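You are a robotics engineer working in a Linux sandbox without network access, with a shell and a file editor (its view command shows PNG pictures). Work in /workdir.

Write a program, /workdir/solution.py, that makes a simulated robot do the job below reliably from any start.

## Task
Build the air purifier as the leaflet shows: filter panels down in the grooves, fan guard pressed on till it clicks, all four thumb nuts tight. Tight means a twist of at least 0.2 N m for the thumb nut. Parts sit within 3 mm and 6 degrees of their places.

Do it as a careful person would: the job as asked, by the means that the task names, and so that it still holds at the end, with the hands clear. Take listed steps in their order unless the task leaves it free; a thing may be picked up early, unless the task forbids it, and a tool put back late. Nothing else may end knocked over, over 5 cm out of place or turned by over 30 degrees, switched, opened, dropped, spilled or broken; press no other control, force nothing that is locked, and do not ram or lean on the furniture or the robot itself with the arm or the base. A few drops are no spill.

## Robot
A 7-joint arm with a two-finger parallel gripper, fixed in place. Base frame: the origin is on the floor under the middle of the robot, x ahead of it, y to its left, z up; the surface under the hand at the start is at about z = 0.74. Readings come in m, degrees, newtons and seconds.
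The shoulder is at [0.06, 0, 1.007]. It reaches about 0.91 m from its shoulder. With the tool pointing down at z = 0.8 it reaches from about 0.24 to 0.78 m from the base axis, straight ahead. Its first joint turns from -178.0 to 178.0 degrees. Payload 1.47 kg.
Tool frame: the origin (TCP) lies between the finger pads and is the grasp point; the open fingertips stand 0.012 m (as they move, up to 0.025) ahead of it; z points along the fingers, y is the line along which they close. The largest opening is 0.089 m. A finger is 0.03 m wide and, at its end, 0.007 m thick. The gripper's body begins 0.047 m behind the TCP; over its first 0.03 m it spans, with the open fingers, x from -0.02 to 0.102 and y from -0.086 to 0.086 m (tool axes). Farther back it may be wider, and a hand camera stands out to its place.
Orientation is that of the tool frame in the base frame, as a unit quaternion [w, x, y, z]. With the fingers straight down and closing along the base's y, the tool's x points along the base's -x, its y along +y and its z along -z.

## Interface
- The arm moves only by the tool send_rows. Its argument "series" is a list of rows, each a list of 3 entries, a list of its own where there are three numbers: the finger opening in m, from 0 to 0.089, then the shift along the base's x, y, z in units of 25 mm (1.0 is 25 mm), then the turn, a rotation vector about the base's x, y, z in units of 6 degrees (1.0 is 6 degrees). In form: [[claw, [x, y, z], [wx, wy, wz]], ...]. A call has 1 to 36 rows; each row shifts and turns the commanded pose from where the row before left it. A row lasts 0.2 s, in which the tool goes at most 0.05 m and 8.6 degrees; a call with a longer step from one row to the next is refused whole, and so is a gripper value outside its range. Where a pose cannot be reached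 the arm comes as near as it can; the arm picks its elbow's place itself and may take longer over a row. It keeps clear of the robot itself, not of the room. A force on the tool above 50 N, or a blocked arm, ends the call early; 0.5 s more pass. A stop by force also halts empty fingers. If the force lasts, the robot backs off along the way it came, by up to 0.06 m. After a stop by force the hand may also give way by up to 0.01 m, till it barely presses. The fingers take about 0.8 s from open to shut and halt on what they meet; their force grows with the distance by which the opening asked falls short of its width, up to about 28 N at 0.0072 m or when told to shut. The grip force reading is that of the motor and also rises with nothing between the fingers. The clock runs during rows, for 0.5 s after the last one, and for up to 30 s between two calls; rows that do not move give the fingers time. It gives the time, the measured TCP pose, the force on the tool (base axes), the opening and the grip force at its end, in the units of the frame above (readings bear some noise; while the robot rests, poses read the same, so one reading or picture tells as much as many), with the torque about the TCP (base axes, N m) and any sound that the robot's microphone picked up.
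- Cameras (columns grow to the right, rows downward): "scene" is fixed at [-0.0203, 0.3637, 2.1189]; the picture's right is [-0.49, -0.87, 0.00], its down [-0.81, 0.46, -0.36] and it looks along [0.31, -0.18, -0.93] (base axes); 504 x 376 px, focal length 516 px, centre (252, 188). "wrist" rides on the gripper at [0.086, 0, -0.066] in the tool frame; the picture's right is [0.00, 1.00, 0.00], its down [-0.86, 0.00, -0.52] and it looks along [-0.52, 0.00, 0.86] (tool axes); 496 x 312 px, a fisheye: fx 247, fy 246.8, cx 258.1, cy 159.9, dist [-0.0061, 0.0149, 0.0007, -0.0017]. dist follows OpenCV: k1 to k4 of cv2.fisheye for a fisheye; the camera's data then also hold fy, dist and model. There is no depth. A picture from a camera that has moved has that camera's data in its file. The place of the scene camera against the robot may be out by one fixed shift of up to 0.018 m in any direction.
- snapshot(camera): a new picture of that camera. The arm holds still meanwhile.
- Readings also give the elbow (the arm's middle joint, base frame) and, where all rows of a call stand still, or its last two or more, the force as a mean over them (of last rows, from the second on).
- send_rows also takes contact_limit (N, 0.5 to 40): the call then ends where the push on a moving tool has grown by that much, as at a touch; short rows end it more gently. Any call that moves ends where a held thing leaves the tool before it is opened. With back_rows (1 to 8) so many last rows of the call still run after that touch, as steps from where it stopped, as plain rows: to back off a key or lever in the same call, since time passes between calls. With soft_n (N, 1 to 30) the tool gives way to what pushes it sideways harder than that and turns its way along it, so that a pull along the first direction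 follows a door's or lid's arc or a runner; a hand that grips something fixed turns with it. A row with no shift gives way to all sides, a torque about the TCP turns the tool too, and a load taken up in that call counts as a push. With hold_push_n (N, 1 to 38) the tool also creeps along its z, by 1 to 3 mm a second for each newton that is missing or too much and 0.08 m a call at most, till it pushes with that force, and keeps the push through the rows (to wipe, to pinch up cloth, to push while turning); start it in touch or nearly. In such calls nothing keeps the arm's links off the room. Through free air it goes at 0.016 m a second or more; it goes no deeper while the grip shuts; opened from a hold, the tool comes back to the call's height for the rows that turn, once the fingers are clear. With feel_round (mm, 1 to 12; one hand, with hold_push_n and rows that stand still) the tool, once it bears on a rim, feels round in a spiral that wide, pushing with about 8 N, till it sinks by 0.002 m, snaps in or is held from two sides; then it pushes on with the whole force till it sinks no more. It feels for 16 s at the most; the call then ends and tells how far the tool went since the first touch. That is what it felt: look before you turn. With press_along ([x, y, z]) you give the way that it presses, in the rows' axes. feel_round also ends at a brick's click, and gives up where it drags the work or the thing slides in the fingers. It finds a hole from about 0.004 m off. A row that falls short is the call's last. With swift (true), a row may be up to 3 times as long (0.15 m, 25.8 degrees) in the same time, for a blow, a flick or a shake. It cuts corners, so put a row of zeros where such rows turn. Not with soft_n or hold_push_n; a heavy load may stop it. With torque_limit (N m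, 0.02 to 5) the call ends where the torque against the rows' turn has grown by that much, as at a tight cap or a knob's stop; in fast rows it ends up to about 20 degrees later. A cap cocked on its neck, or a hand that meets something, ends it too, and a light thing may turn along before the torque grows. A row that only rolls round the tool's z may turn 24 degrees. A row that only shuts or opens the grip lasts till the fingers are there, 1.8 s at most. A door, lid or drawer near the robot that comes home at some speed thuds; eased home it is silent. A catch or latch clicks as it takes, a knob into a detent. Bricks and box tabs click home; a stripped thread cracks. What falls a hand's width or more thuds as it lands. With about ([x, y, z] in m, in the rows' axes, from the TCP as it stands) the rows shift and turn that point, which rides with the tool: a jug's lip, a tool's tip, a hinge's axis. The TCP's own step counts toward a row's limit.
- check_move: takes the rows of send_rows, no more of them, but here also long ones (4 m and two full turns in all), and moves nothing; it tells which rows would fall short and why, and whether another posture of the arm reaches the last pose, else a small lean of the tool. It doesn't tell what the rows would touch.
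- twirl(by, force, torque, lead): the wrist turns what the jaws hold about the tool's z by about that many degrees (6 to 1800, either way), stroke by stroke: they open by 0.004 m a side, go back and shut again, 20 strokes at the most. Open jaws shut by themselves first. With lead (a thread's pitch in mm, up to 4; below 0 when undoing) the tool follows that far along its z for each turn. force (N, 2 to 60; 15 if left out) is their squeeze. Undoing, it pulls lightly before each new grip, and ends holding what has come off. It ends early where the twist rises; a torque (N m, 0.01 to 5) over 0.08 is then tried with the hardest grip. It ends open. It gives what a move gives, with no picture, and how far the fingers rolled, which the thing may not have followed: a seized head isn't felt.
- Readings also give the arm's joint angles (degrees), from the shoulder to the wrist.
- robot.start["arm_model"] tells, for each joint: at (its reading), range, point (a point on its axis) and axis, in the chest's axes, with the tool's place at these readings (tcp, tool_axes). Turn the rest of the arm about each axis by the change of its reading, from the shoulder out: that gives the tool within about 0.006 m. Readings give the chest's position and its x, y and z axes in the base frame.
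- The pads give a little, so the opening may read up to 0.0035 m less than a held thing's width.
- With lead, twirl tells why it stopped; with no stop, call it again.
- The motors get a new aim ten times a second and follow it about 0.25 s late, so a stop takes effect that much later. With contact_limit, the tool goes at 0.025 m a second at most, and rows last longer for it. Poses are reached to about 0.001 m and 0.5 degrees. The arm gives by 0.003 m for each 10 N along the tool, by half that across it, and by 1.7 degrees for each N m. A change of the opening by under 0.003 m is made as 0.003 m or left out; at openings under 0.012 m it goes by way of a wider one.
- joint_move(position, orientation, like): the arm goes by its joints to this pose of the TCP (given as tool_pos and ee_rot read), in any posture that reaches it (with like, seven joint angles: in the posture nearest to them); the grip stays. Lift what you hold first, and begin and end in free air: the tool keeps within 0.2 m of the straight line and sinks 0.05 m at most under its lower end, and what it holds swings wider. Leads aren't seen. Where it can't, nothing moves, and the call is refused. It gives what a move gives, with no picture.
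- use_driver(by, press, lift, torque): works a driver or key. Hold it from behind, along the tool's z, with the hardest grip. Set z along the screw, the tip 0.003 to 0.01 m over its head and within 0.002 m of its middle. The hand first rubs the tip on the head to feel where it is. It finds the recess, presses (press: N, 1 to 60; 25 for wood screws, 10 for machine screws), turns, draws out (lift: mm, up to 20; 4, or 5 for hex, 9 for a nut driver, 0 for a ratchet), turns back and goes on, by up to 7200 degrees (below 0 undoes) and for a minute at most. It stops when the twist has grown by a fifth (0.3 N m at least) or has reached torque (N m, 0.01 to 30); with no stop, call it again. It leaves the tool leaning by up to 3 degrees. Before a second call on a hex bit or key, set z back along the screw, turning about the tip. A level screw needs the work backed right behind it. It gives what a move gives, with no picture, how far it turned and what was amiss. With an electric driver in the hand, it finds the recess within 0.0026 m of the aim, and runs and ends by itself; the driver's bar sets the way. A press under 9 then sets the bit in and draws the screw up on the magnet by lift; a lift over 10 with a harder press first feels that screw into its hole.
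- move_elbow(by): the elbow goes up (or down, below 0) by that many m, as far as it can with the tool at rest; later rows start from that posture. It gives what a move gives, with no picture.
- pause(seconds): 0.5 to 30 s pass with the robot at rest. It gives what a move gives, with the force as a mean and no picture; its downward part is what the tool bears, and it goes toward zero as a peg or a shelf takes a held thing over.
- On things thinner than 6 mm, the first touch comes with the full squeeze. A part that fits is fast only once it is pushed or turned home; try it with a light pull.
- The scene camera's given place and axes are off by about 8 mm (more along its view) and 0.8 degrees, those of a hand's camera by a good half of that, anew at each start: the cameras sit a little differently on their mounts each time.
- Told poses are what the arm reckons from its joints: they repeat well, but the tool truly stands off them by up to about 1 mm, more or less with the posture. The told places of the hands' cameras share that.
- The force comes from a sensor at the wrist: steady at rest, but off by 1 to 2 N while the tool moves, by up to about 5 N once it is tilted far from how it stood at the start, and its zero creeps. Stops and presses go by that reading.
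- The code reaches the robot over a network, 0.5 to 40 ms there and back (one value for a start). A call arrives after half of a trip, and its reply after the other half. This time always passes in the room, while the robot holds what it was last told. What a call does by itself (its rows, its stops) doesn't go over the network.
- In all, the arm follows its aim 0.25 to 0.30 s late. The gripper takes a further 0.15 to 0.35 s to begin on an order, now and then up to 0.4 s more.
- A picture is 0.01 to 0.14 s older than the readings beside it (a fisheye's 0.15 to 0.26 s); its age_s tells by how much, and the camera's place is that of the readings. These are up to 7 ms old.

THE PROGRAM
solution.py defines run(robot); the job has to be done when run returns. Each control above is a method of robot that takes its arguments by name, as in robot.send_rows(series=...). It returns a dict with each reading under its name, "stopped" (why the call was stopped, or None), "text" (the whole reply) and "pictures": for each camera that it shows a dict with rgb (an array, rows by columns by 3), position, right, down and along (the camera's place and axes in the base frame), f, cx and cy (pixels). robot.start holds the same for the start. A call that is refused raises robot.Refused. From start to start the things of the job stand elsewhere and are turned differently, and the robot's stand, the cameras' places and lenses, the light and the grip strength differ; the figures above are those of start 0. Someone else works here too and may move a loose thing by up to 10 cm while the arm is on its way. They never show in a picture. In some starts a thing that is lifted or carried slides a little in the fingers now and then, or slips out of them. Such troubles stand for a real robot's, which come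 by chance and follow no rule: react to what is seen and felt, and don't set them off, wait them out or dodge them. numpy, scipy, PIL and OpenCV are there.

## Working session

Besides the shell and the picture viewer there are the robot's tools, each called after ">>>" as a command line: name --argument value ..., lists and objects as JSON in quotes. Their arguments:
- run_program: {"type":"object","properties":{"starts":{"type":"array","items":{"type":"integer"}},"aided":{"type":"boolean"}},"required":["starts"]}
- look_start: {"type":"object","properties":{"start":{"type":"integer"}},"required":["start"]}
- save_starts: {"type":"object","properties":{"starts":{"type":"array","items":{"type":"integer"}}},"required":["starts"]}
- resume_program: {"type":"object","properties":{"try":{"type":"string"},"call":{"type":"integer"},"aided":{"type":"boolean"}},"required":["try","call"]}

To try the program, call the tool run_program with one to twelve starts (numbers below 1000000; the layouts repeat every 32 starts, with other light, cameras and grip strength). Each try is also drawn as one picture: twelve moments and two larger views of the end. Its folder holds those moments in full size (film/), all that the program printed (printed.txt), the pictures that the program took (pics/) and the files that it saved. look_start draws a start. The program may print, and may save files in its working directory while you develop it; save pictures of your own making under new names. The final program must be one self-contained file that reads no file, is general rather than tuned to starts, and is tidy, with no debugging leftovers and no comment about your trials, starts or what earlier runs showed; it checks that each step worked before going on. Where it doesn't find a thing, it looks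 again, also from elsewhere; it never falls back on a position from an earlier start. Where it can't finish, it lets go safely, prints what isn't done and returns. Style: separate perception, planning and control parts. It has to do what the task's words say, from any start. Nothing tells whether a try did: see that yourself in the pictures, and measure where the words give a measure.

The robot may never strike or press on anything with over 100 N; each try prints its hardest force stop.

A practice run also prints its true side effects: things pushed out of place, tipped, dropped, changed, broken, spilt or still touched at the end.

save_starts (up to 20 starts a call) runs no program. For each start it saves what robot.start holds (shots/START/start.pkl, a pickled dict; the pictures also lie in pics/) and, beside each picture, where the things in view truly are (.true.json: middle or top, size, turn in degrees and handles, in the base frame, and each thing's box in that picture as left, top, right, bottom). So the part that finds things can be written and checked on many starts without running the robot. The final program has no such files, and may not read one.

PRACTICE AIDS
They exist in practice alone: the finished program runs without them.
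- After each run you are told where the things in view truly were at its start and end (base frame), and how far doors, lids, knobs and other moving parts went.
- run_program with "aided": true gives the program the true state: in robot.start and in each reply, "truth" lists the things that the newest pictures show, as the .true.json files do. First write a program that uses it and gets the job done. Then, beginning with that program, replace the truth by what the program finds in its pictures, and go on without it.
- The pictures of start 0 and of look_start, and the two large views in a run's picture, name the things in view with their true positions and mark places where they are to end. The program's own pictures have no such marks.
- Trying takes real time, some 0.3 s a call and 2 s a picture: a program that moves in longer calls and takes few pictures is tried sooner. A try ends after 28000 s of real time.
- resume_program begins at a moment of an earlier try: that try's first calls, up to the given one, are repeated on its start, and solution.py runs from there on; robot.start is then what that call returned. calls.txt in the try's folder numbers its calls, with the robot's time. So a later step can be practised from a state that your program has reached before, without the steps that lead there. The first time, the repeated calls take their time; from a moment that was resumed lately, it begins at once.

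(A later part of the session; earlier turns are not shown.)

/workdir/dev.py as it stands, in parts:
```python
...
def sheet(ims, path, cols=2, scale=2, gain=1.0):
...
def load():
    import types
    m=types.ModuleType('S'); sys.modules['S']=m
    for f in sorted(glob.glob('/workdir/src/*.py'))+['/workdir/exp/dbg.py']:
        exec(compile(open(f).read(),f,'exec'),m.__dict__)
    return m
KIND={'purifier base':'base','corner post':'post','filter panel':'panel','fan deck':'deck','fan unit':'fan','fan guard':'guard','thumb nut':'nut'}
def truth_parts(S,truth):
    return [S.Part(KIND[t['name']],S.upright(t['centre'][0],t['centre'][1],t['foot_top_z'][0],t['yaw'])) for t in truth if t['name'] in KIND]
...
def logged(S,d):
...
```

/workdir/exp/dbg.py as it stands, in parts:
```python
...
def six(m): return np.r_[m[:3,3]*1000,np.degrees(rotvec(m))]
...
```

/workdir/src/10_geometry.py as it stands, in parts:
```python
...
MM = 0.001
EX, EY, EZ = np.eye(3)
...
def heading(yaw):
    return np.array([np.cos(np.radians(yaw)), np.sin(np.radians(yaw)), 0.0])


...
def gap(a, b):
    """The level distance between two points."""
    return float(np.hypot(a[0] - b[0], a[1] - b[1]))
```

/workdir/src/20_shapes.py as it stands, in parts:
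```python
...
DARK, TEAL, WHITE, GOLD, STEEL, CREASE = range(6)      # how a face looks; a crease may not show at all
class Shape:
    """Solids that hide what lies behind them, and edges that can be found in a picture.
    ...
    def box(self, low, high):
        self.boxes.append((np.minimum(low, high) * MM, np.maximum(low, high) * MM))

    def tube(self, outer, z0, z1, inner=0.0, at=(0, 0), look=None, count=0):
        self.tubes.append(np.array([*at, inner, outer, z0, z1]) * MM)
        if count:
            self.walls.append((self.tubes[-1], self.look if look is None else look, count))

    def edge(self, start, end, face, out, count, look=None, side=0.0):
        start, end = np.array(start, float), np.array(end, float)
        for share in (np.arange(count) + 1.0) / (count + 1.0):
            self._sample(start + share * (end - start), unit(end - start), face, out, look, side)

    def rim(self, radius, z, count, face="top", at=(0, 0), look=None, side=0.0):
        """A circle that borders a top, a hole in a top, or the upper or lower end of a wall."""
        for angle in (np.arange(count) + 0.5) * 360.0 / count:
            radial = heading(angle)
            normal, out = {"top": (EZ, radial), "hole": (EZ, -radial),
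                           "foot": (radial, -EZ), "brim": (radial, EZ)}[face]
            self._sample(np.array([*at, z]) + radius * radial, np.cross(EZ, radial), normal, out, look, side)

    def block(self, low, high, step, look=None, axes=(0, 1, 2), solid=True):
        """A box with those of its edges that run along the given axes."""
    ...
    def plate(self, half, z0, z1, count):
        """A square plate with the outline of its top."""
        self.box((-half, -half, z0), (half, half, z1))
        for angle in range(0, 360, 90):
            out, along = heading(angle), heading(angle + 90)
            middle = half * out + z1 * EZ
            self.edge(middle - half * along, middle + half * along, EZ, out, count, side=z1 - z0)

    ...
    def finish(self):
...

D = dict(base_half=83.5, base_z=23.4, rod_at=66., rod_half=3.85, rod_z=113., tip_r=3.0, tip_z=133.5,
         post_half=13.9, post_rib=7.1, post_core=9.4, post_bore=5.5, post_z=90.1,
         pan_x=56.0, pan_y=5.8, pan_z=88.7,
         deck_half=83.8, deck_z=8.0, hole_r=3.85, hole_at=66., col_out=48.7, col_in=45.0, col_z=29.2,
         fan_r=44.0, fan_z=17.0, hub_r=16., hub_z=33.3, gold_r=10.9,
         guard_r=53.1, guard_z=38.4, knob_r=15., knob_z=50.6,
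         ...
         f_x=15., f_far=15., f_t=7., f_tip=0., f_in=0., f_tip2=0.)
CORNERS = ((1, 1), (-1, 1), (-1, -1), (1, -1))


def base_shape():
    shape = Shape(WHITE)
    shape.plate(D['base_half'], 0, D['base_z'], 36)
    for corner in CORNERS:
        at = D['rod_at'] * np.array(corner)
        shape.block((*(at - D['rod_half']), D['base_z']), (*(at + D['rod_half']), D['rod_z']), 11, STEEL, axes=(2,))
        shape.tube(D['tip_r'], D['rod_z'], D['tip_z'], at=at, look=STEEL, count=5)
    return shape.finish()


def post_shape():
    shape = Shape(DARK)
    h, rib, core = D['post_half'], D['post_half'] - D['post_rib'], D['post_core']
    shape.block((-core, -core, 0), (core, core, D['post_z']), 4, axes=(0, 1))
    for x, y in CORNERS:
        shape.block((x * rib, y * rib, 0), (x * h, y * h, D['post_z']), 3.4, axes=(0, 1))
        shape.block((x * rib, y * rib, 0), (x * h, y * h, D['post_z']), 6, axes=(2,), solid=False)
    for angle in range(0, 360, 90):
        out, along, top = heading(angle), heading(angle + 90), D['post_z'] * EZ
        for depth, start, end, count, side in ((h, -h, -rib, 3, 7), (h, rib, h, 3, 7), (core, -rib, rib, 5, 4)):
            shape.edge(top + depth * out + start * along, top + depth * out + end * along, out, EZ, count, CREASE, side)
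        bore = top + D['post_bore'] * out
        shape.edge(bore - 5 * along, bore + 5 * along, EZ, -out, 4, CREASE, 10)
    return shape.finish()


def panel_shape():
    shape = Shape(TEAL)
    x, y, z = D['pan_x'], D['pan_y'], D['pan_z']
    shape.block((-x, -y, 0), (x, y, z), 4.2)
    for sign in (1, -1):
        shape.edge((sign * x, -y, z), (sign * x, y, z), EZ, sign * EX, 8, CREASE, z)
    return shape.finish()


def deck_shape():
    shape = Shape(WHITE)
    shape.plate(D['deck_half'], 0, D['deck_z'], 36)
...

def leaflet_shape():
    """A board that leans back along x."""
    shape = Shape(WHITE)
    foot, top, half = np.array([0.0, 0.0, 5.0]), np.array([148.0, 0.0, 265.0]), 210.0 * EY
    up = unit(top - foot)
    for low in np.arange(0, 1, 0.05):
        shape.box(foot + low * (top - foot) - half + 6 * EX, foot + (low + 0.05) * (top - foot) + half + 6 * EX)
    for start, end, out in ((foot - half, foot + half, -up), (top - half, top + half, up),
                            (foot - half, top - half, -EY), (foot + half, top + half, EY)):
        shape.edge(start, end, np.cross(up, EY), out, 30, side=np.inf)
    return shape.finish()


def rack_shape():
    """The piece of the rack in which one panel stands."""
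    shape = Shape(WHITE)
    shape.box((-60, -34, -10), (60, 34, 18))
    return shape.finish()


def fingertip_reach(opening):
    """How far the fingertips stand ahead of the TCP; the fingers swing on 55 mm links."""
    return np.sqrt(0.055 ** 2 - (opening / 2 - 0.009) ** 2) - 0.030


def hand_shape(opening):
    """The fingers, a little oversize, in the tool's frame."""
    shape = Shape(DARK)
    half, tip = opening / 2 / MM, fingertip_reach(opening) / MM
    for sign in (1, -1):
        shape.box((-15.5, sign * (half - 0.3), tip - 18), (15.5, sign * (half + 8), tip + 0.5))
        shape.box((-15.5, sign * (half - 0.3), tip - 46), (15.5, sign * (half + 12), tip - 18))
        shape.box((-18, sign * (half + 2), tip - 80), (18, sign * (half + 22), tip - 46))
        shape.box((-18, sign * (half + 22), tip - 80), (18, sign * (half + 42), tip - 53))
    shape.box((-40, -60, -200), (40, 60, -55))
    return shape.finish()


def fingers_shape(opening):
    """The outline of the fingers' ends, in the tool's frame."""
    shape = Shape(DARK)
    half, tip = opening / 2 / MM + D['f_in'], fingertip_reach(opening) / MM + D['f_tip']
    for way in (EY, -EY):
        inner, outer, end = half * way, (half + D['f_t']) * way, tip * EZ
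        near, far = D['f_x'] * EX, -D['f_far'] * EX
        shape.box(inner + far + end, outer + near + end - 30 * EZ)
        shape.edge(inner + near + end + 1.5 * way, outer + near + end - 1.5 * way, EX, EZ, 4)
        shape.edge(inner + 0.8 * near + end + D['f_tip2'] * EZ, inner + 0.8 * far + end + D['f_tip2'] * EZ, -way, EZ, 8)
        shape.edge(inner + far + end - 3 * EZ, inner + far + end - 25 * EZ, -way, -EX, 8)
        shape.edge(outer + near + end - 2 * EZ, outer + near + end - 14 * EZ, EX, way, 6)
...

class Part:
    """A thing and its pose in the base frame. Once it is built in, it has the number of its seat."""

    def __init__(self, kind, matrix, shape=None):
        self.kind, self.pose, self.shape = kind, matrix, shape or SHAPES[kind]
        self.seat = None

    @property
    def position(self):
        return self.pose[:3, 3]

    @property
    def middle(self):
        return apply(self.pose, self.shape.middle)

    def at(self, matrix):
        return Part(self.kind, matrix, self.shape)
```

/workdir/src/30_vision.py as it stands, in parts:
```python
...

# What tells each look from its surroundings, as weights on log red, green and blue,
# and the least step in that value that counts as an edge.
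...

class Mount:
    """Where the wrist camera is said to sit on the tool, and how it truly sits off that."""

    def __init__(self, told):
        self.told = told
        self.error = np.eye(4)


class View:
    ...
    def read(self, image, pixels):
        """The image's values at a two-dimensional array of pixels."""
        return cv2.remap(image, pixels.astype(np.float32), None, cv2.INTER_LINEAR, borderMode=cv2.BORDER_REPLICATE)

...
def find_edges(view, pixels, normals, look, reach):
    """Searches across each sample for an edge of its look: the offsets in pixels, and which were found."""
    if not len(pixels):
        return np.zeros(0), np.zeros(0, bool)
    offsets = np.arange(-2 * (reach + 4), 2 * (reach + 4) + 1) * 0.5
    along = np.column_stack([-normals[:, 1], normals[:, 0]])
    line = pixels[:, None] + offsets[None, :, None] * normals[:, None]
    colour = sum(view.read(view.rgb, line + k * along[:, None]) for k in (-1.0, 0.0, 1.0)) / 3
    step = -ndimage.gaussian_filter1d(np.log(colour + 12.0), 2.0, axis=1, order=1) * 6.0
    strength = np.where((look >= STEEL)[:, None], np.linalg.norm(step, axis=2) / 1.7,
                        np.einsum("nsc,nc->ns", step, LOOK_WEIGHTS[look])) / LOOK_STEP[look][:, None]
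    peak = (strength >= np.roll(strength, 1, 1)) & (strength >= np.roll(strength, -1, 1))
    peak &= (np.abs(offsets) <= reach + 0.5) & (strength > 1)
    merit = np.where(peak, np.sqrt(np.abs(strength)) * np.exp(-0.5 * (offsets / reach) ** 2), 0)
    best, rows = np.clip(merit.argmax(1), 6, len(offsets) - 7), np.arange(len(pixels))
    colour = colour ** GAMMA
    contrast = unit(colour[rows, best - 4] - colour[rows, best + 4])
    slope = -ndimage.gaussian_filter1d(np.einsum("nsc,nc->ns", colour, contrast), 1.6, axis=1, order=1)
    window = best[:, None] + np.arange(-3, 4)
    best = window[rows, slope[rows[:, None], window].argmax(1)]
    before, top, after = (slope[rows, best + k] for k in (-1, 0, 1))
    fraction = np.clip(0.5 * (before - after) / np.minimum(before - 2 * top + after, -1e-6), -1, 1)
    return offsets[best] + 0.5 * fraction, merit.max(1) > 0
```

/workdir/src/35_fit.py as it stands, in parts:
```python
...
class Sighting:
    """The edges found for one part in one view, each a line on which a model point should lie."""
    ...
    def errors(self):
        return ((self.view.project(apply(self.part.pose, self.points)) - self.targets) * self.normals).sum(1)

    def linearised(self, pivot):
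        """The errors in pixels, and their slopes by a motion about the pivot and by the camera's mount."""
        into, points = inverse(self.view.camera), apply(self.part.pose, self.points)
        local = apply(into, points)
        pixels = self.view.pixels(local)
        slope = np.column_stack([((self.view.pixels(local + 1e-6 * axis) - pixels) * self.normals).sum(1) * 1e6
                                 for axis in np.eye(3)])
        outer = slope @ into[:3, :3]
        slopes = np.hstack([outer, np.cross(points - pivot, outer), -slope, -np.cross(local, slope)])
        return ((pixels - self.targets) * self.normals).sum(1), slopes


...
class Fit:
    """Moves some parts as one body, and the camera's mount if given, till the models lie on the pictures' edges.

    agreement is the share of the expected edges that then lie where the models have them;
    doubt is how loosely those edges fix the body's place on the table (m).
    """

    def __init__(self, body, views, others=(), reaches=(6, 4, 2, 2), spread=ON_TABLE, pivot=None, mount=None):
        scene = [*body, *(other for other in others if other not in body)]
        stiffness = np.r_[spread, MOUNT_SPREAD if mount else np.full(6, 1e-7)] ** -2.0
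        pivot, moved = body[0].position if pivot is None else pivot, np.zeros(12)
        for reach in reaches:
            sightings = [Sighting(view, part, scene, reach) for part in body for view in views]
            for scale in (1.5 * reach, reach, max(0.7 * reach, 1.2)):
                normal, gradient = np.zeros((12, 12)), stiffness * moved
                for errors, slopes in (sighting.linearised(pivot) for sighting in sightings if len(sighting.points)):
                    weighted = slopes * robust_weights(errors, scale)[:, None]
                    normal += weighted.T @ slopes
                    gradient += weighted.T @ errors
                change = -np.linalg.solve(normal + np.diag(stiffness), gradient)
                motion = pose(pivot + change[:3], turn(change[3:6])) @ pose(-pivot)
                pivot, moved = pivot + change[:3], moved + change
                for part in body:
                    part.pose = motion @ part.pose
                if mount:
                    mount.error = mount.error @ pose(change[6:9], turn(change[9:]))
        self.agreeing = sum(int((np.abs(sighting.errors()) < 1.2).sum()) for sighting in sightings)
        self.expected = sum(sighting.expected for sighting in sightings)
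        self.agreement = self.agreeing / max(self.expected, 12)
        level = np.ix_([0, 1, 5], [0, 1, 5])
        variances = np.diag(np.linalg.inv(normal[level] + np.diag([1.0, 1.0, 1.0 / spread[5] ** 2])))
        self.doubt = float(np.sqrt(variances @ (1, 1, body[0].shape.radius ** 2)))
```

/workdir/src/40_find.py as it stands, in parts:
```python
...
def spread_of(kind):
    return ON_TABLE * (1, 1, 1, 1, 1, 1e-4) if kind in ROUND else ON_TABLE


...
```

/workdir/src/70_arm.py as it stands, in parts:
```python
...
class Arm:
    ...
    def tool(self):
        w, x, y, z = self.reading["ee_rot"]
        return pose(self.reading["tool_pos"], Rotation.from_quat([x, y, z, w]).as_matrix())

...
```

```bash
cd /workdir && cat > t1.py <<'E'
from dev import *
from scipy.optimize import least_squares
S=load(); M=pickle.load(open('mounts.pkl','rb')); obs=[]
for d in ('010_start9','011_start5','011_start6','011_start7','011_start1','011_start2'):
    L=logged(S,d); W={e['call']:e['width'] for e in pickle.load(open(f'runs/{d}/log.pkl','rb'))['log']}
    for c in sorted(L):
        v=L[c]; v.mount.error=M[d]
        if len(v.carried)==1 and W[c]>0.088:
            v.carried=[]; h=S.Part('hand',v.tool,S.fingers_shape(W[c])); s=S.Sighting(v,h,[],4); obs.append((s,W[c]))
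keys=['f_far','f_t','f_tip','f_tip2']
def res(x):
    for k,a in zip(keys,x): S.D[k]=a
    sh={w:S.fingers_shape(w) for w in {w for _,w in obs}}; out=[]
    for s,w in obs:
        s.points=sh[w].samples[s.index,:3]; out.append(s.errors())
    return np.concatenate(out)
r=least_squares(res,[S.D[k] for k in keys],loss='cauchy',f_scale=0.6,diff_step=1e-3,x_scale=1,method='trf',jac=lambda x:np.column_stack([(res(x+0.01*e)-res(x))/0.01 for e in np.eye(len(x))])); print(dict(zip(keys,r.x.round(2))),np.median(np.abs(r.fun)))
e=res(r.x); idx=np.concatenate([s.index for s,_ in obs]); print(np.round([np.median(e[idx==i]) for i in range(52)],1).reshape(2,26))
E
python t1.py 2>&1 | grep -v Warn
```

```text
{'f_far': np.float64(14.55), 'f_t': np.float64(7.89), 'f_tip': np.float64(-1.45), 'f_tip2': np.float64(-0.01)} 0.21290179487515742
[[ 0.2  0.   0.   0.   0.1  0.1  0.1  0.   0.1  0.   0.   0.2 -0.  -0.1
  -0.1 -0.1 -0.1  0.   0.   0.   0.1  0.1  0.1  0.1  0.1  0.1]
 [ 0.2 -0.  -0.1 -0.1 -0.  -0.   0.1 -0.  -0.   0.1  0.   0.   0.1  0.1
   0.   0.   0.1 -0.   0.   0.  -0.1 -0.2 -0.1 -0.1 -0.2 -0.2]]
```

```bash
cd /workdir; sed -n '262,308p' runs/011_start1/out.txt | grep lowered | cut -c1-112 | head -14; for s in 2 5 6; do echo == $s; grep -E "lowered|^(post|panel|deck|fan|guard|nut) " runs/011_start$s/out.txt | awk '/^[a-z]/{printf "\n%s:",$1} /lowered/{printf " %s",$7}' | tr '\n' ' '; echo; done; python - <<'E'
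from dev import *
S=load(); L=logged(S,'011_start1')
for c in (267,273,276,279,285):
    print(c,[(t['name'][-5:],t['centre'],t['tilt'],t['foot_top_z']) for t in L[c].truth if t['name'] in('fan deck','purifier base')])
sheet([L[c].rgb for c in (261,273)],'o.png',cols=2,scale=1.4,gain=1.3)
E
```

```text
 lowered 2 [0.0 1.8 0.0] height 7.60 #279 t412 z161.0 off[-0.4 -0.2 0.0] F[-1.0 -0.8 -2.2] w7.2 stopped in row 3
 lowered 3 [-0.9 0.9 0.0] height 7.73 #282 t415 z160.5 off[0.3 0.3 0.0] F[-1.1 0.3 -1.2] w7.2 stopped in row 3: 
 lowered 4 [-0.0 0.0 0.0] height 7.33 #285 t417 z160.1 off[-0.1 0.6 0.0] F[-0.6 0.4 -0.7] w7.2 stopped in row 3:
 lowered 5 [1.7 0.9 0.0] height 8.15 #288 t419 z161.2 off[-0.9 0.3 0.0] F[-2.7 -0.2 -0.6] w7.2 stopped in row 3:
 lowered 6 [-1.2 2.1 0.0] height 7.63 #291 t421 z160.5 off[0.0 -0.0 0.0] F[-0.3 -2.7 -1.6] w7.2 stopped in row 3
 lowered 7 [-0.0 -0.8 0.0] height 7.60 #294 t423 z160.4 off[-0.2 0.6 0.0] F[-1.4 0.6 -0.1] w7.2 stopped in row 3
 lowered 8 [1.2 2.1 0.0] height 7.96 #297 t425 z160.8 off[-0.6 0.0 0.0] F[-3.0 -0.5 -1.5] w7.2 stopped in row 3:
 lowered 9 [-1.7 0.9 0.0] height 5.38 #300 t428 z156.4 off[1.5 0.5 0.0] F[-0.5 0.4 0.0] w7.2 stopped in row 4: t
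 lowered 10 [1.2 -0.3 0.0] height 7.49 #303 t430 z160.4 off[-0.4 0.3 0.0] F[-3.8 0.4 0.5] w7.2 stopped in row 3:
 lowered 11 [0.0 2.6 0.0] height 7.56 #306 t432 z160.3 off[0.2 -0.1 0.0] F[-4.0 -1.1 1.8] w7.2 stopped in row 3:
 lowered 12 [-1.2 -0.3 0.0] height 7.60 #309 t434 z160.2 off[0.9 0.5 0.0] F[-2.7 1.0 0.5] w7.2 stopped in row 3:
 lowered 13 [2.7 0.9 0.0] height 7.89 #312 t436 z160.9 off[-1.3 -0.3 0.0] F[-3.9 0.0 -0.4] w7.2 stopped in row 3
 lowered 14 [-2.3 2.2 0.0] height 7.80 #315 t438 z160.3 off[1.0 -0.1 0.0] F[-1.4 -1.6 -1.4] w7.2 stopped in row 
 lowered 15 [1.4 -1.4 0.0] height 7.65 #318 t441 z160.2 off[-0.6 1.2 0.0] F[-3.3 0.7 0.1] w7.2 stopped in row 3:
== 2
 post: 85.41 85.50 86.36 0.12 post: post: post: 85.01 0.10 post: 86.13 14.61 0.55 post: 85.26 85.49 85.76 1.20 panel: 0.33 panel: 0.10 panel: 89.45 88.83 6.38 0.48 panel: 1.19 deck: deck: 18.94 18.38 19.05 18.28 6.61 7.92 7.93 7.87 7.45 7.16 7.87 6.89 8.05 8.09 7.76 7.24 7.84 7.78 7.83 7.91 7.80 6.87 8.39 7.19 7.87 7.79 -0.20 fan: 0.02 guard: 1.35 nut: 8.91 9.23 9.14 9.01 9.42 9.27 9.45 9.70 9.76 9.17 9.83 9.77 8.78 10.10 9.86 10.24 10.19 8.51 10.28 8.63 10.56 10.40 11.02 10.54 5.87 nut: 8.93 8.99 9.91 8.70 5.32 nut: 8.40 nut: nut: 8.31
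== 5
 post: 0.96 post: 0.91 post: 86.71 86.60 86.84 85.47 87.00 86.31 86.32 86.57 86.20 86.68 86.73 86.66 86.84 86.08 86.46 86.52 85.26 84.77 84.12 84.77 85.03 85.04 85.06 83.95 83.41 -1.51 post: 84.14 85.20 84.38 -0.99 panel: 1.06 panel: 0.77 panel: 0.49 panel: 0.58 deck: 8.40 8.59 8.78 8.57 8.97 8.88 8.23 8.68 7.68 8.37 8.97 8.76 8.21 8.02 8.88 8.81 9.00 9.27 8.65 4.39 0.92 fan: -0.06 guard: 2.02 nut: 8.86 8.84 9.16 9.28 9.45 9.85 9.97 10.38 10.44 8.93 10.57 10.79 7.74 nut: 8.84 9.59 9.22 4.84 nut: 9.73 9.17 9.24 5.46 nut: 8.59 9.13 9.56 8.18
== 6
 post: 0.26 post: 0.97 post: 1.19 post: 85.67 -4.92 panel: 1.00 panel: 0.93 panel: 0.14 panel: 0.63 deck: 9.53 9.09 9.24 9.19 8.42 9.22 9.27 1.14 fan: -5.27 guard: 1.59 nut: 9.38 8.84 9.21 9.56 9.66 9.93 10.11 10.66 10.70 11.35 11.64 11.07 12.97 12.46 8.27 nut: 8.00 nut: nut: 8.72 8.95 8.64 8.45 nut: nut: nut: 9.16 9.29 8.95 5.31
267 [(' base', [0.508, 0.08, 0.807], 0, [0.74, 0.874]), (' deck', [0.51, 0.08, 0.889], 0, [0.873, 0.904])]
273 [(' base', [0.508, 0.08, 0.807], 0, [0.74, 0.874]), (' deck', [0.509, 0.08, 0.876], 2, [0.858, 0.894])]
276 [(' base', [0.508, 0.08, 0.807], 0, [0.74, 0.874]), (' deck', [0.509, 0.08, 0.876], 2, [0.858, 0.893])]
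279 [(' base', [0.508, 0.08, 0.807], 0, [0.74, 0.874]), (' deck', [0.508, 0.081, 0.878], 0, [0.862, 0.894])]
285 [(' base', [0.508, 0.08, 0.807], 0, [0.74, 0.874]), (' deck', [0.509, 0.08, 0.878], 0, [0.863, 0.893])]
```

View /workdir/o.png

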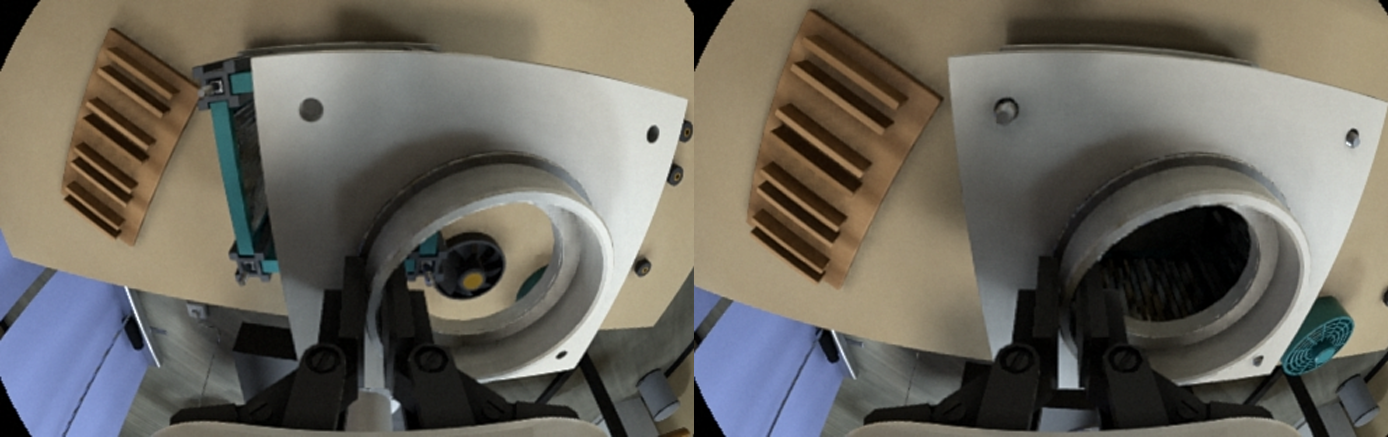

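```bash
cd /workdir && cp -r src /tmp/src_v1 && python - <<'E'
import re
s=open('src/20_shapes.py').read()
a=s.index("D = dict(")
b=s.index("class Part:")
s=s[:a]+'''CORNERS = ((1, 1), (-1, 1), (-1, -1), (1, -1))
ROD_AT = 66.0


def base_shape():
    shape = Shape(WHITE)
    shape.plate(83.5, 0, 23.4, 36)
    for at in ROD_AT * np.array(CORNERS):
        shape.block((*(at - 3.85), 23.4), (*(at + 3.85), 113), 11, STEEL, axes=(2,))
        shape.tube(3.0, 113, 133.5, at=at, look=STEEL, count=5)
    return shape.finish()


def post_shape():
    """A square core with a bore, and four ribs with the grooves between them."""
    shape = Shape(DARK)
    half, groove, core, bore, height = 13.85, 6.7, 8.8, 5.7, 90.1
    shape.block((-core, -core, 0), (core, core, height), 4, axes=(0, 1))
    for x, y in CORNERS:
        shape.block((x * groove, y * groove, 0), (x * half, y * half, height), 3.4, axes=(0, 1))
        shape.block((x * groove, y * groove, 0), (x * half, y * half, height), 6, axes=(2,), solid=False)
    for angle, (end, way) in product(range(0, 360, 90), ((height * EZ, EZ), (0 * EZ, -EZ))):
        out, along = heading(angle), heading(angle + 90)
        for depth, a, b, count, side in ((half, -half, -groove, 3, 7), (half, groove, half, 3, 7), (core, -groove, groove, 5, 4)):
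            shape.edge(end + depth * out + a * along, end + depth * out + b * along, out, way, count, CREASE, side)
        shape.edge(end + bore * out - 5 * along, end + bore * out + 5 * along, way, -out, 4, CREASE, 10)
    return shape.finish()


def panel_shape():
    shape = Shape(TEAL)
    x, y, height = 56.0, 5.8, 88.75
    shape.block((-x, -y, 0), (x, y, height), 4.2)
    for sign, (z, way) in product((1, -1), ((height, EZ), (0, -EZ))):
        shape.edge((sign * x, -y, z), (sign * x, y, z), way, sign * EX, 8, CREASE, height)
    return shape.finish()


def deck_shape():
    shape = Shape(WHITE)
    shape.plate(83.8, 0, 8, 36)
    shape.tube(48.7, 8, 29.2, inner=45)
    shape.rim(45, 29.2, 48, "hole", look=CREASE, side=22)
    shape.rim(48.7, 29.2, 48, "top", look=CREASE, side=22)
    for at in ROD_AT * np.array(CORNERS):
        shape.rim(3.85, 8, 12, "hole", at=at, side=np.inf)
    return shape.finish()


def fan_shape():
    shape = Shape(DARK)
    shape.tube(44, 0, 17, count=3)
    shape.tube(16, 17, 33.3)
    shape.rim(44, 17, 60)
    shape.rim(44, 0, 60, "foot")
    shape.rim(10.9, 33.3, 30, look=GOLD, side=np.inf)
    return shape.finish()


def guard_shape():
    shape = Shape(TEAL)
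    shape.tube(53.1, 0, 38.4, count=6)
    shape.tube(15, 38.4, 50.6)
    shape.rim(53.1, 38.4, 72)
    shape.rim(53.1, 0, 72, "foot")
    shape.rim(53.1, 38.4, 72, "brim", look=CREASE, side=3)
    shape.rim(15, 50.6, 30, look=CREASE, side=14)
    return shape.finish()


def nut_shape():
    """A knob with a brass insert, and a boss under it."""
    shape = Shape(DARK)
    shape.tube(13.3, 4.7, 16, count=2)
    shape.tube(8, 0, 4.7)
    shape.rim(13.3, 16, 30)
    shape.rim(13.3, 16, 30, "brim", look=CREASE, side=11)
    shape.rim(13.3, 4.7, 30, "foot")
    shape.rim(5.5, 16, 20, look=GOLD, side=np.inf)
    shape.rim(3.3, 16, 12, "hole", look=CREASE, side=6)
    return shape.finish()


'''+s[s.index("def leaflet_shape"):s.index("def hand_shape")]+'''def hand_shape(opening):
    """The fingers and the gripper's body in the tool's frame, with the outline of the fingers' ends."""
    shape = Shape(DARK)
    half, tip = opening / 2 / MM, (fingertip_reach(opening) / MM - 1.45) * EZ
    for way in (EY, -EY):
        inner, outer, near, far = tip + half * way, tip + (half + 7.9) * way, 15 * EX, -14.55 * EX
        shape.box(inner + far, outer + near - 17 * EZ)
        shape.box(inner - 15.5 * EX - 17 * EZ, outer + 4 * way + 15.5 * EX - 45 * EZ)
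        shape.box(inner + 2 * way - 18 * EX - 45 * EZ, outer + 14 * way + 18 * EX - 80 * EZ)
        shape.box(outer + 14 * way - 18 * EX - 52 * EZ, outer + 34 * way + 18 * EX - 80 * EZ)
        shape.edge(inner + near + 1.5 * way, outer + near - 1.5 * way, EX, EZ, 4)
        shape.edge(inner + 0.8 * near, inner + 0.8 * far, -way, EZ, 8)
        shape.edge(inner + far - 3 * EZ, inner + far - 16 * EZ, -way, -EX, 6)
        shape.edge(outer + near - 2 * EZ, outer + near - 14 * EZ, EX, way, 6)
    shape.box((-40, -60, -200), (40, 60, -55))
    return shape.finish()


SHAPES = {"base": base_shape(), "post": post_shape(), "panel": panel_shape(), "deck": deck_shape(),
          "fan": fan_shape(), "guard": guard_shape(), "nut": nut_shape(), "leaflet": leaflet_shape(),
          "rack": rack_shape()}


'''+s[b:]
open('src/20_shapes.py','w').write(s)

s=open('src/30_vision.py').read()
a=s.index("# What tells each look"); b=s.index("class Mount")
s=s[:a]+'''# What tells each look from its surroundings: one or two sets of weights on log red, green and blue,
# scaled so that a step of 1 counts as an edge. Against its own shadow a dark part shows by its cooler colour.
LOOK_WEIGHTS = np.array([[[-2.0, -1.75, -1.25], [-6.0, -2.0, 7.0]],
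                         [[-6.2, 3.1, 3.1]] * 2,
                         [[-11.0, 0.0, 20.0]] * 2,
                         [[6.7, 1.3, -4.7]] * 2,
                         [[0, 0, 0]] * 2, [[0, 0, 0]] * 2])
ANY_STEP = np.array([0, 0, 0, 0, 8.4, 6.5])      # the same for looks that show by a step of any colour
GAMMA = 2.2                                      # blur is even on both sides of an edge only in linear light


'''+s[b:]
a=s.index("    strength = np.where((look >= STEEL)"); b=s.index("    peak = (strength")
s=s[:a]+'''    strength = np.einsum("nsc,nkc->nsk", step, LOOK_WEIGHTS[look]).max(2) + ANY_STEP[look, None] * np.linalg.norm(step, axis=2)
'''+s[b:]
open('src/30_vision.py','w').write(s)

s=open('src/35_fit.py').read()
s=s.replace('''        slopes = np.hstack([outer, np.cross(points - pivot, outer), -slope''','''        outer = outer * (self.part.kind != "hand")
        slopes = np.hstack([outer, np.cross(points - pivot, outer), -slope''')
s=s.replace('''            for scale in (1.5''','''            fingers = [Sighting(view, view.carried[0], (), reach) for view in views if mount and reach <= 8]
            for scale in (1.5''')
s=s.replace("for sighting in sightings if len(sighting.points)):","for sighting in sightings + fingers if len(sighting.points)):")
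s=s.replace('''    agreement is the share''','''    The fingers, which ride with the camera, fix the mount at the distance of a held part.
    agreement is the share''')
open('src/35_fit.py','w').write(s)
E
cat > t2.py <<'E'
from dev import *
S=load(); M=pickle.load(open('mounts.pkl','rb'))
for d in M:
    L=logged(S,d); m=L[min(L)].mount; old=m.error.copy()
    V=[L[c] for c in sorted(L) if abs(L[c].tool[2,3]-0.985)<0.002 and c<45]
    b=[p for p in truth_parts(S,V[0].truth) if p.kind=='base'][0]; m.error=np.eye(4)
    f=S.Fit([b],V,(),(20,14,8,5,3,2),mount=m); new=m.error.copy()
    out=[]
    for e in (old,new):
        m.error=e; E={}
        for c in sorted(L):
            v=L[c]
            if len(v.carried)>1 or v.tool[2,3]>0.89 or c<40 or (d[-1]=='9' and c>360) or (d[-1] in '3' and c>70): continue
            T=[p for p,t in zip(truth_parts(S,[t for t in v.truth if t['name'] in KIND]),[t for t in v.truth if t['name'] in KIND]) if t['tilt']==0]
            p=min(T,key=lambda p:S.gap(p.position,v.tool[:3,3]))
            if S.gap(p.position,v.tool[:3,3])>0.02 or p.position[2]>0.76: continue
            q=p.at(p.pose); f2=S.Fit([q],[v],[t for t in T if t is not p],(6,4,2,2),S.spread_of(p.kind))
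            E.setdefault(p.kind,[]).append([*((q.position-p.position)@v.tool[:3,:2]*1000),f2.agreement])
        out.append(' '.join('%s %.1f %.1f a%.2f'%(k[:2],*np.mean(x,0)[:2],np.min(x,0)[2]) for k,x in E.items()))
    print(d,'%.2f'%f.agreement,(S.six(new)-S.six(M[d])).round(2)); print('  old',out[0]); print('  new',out[1])
E
python t2.py
```

```text
010_start9 0.97 [-0.43  0.3  -0.09  0.04  0.15 -0.19]
  old po -0.8 0.1 a0.77 pa -0.6 0.2 a0.94 fa -0.9 0.3 a0.93 gu -0.7 -0.1 a0.71 nu -1.3 0.4 a0.73
  new po -0.4 -0.1 a0.76 pa -0.3 -0.0 a0.93 fa -0.5 0.1 a0.93 gu -0.3 -0.3 a0.71 nu -0.9 0.2 a0.73
011_start0 0.96 [-1.16 -0.78  0.15 -0.13  0.26 -0.08]
  old po 0.5 0.3 a0.73
  new po 0.7 -0.4 a0.72
011_start1 0.96 [-0.44  0.45 -0.33  0.11  0.08  0.02]
  old po -0.1 0.1 a0.70 pa -0.2 -0.3 a0.86
  new po -0.4 -0.1 a0.70 pa -0.4 -0.5 a0.86
011_start2 0.95 [-0.48  0.67 -1.06  0.14  0.17  0.06]
  old po -0.1 0.7 a0.68 pa -0.7 0.8 a0.86 fa 0.0 0.3 a0.80 gu 0.5 0.2 a0.74 nu -0.2 0.4 a0.66
  new po -0.6 0.3 a0.56 pa -0.8 0.4 a0.83 fa -0.1 0.0 a0.85 gu 0.4 -0.1 a0.57 nu -0.7 -0.0 a0.70
011_start3 0.94 [-1.18 -0.42  0.3  -0.09  0.22  0.09]
  old po -0.9 0.0 a0.77
  new po -0.5 -0.5 a0.78
011_start5 0.97 [-0.15 -0.04 -0.02  0.    0.11  0.06]
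  old po -0.4 0.8 a0.64 pa -1.0 0.7 a0.97 fa -0.5 0.6 a0.88 gu 0.2 0.6 a0.80 nu -0.4 0.6 a0.68
  new po -0.2 0.5 a0.64 pa -0.7 0.4 a0.97 fa -0.2 0.2 a0.89 gu 0.5 0.3 a0.81 nu -0.1 0.3 a0.68
011_start6 0.96 [-0.55 -0.38 -0.3  -0.08  0.15  0.07]
  old po -0.5 0.4 a0.80 pa -0.6 0.1 a0.95 fa -0.5 0.6 a0.76 gu 0.2 0.7 a0.75 nu -0.4 0.2 a0.61
  new po -0.2 0.0 a0.79 pa -0.2 -0.4 a0.93 fa -0.1 0.2 a0.84 gu 0.6 0.3 a0.75 nu -0.1 -0.2 a0.69
011_start7 0.96 [-0.06 -0.03 -0.06 -0.    0.04 -0.03]
  old po -0.4 0.0 a0.68
  new po -0.3 0.1 a0.69
```

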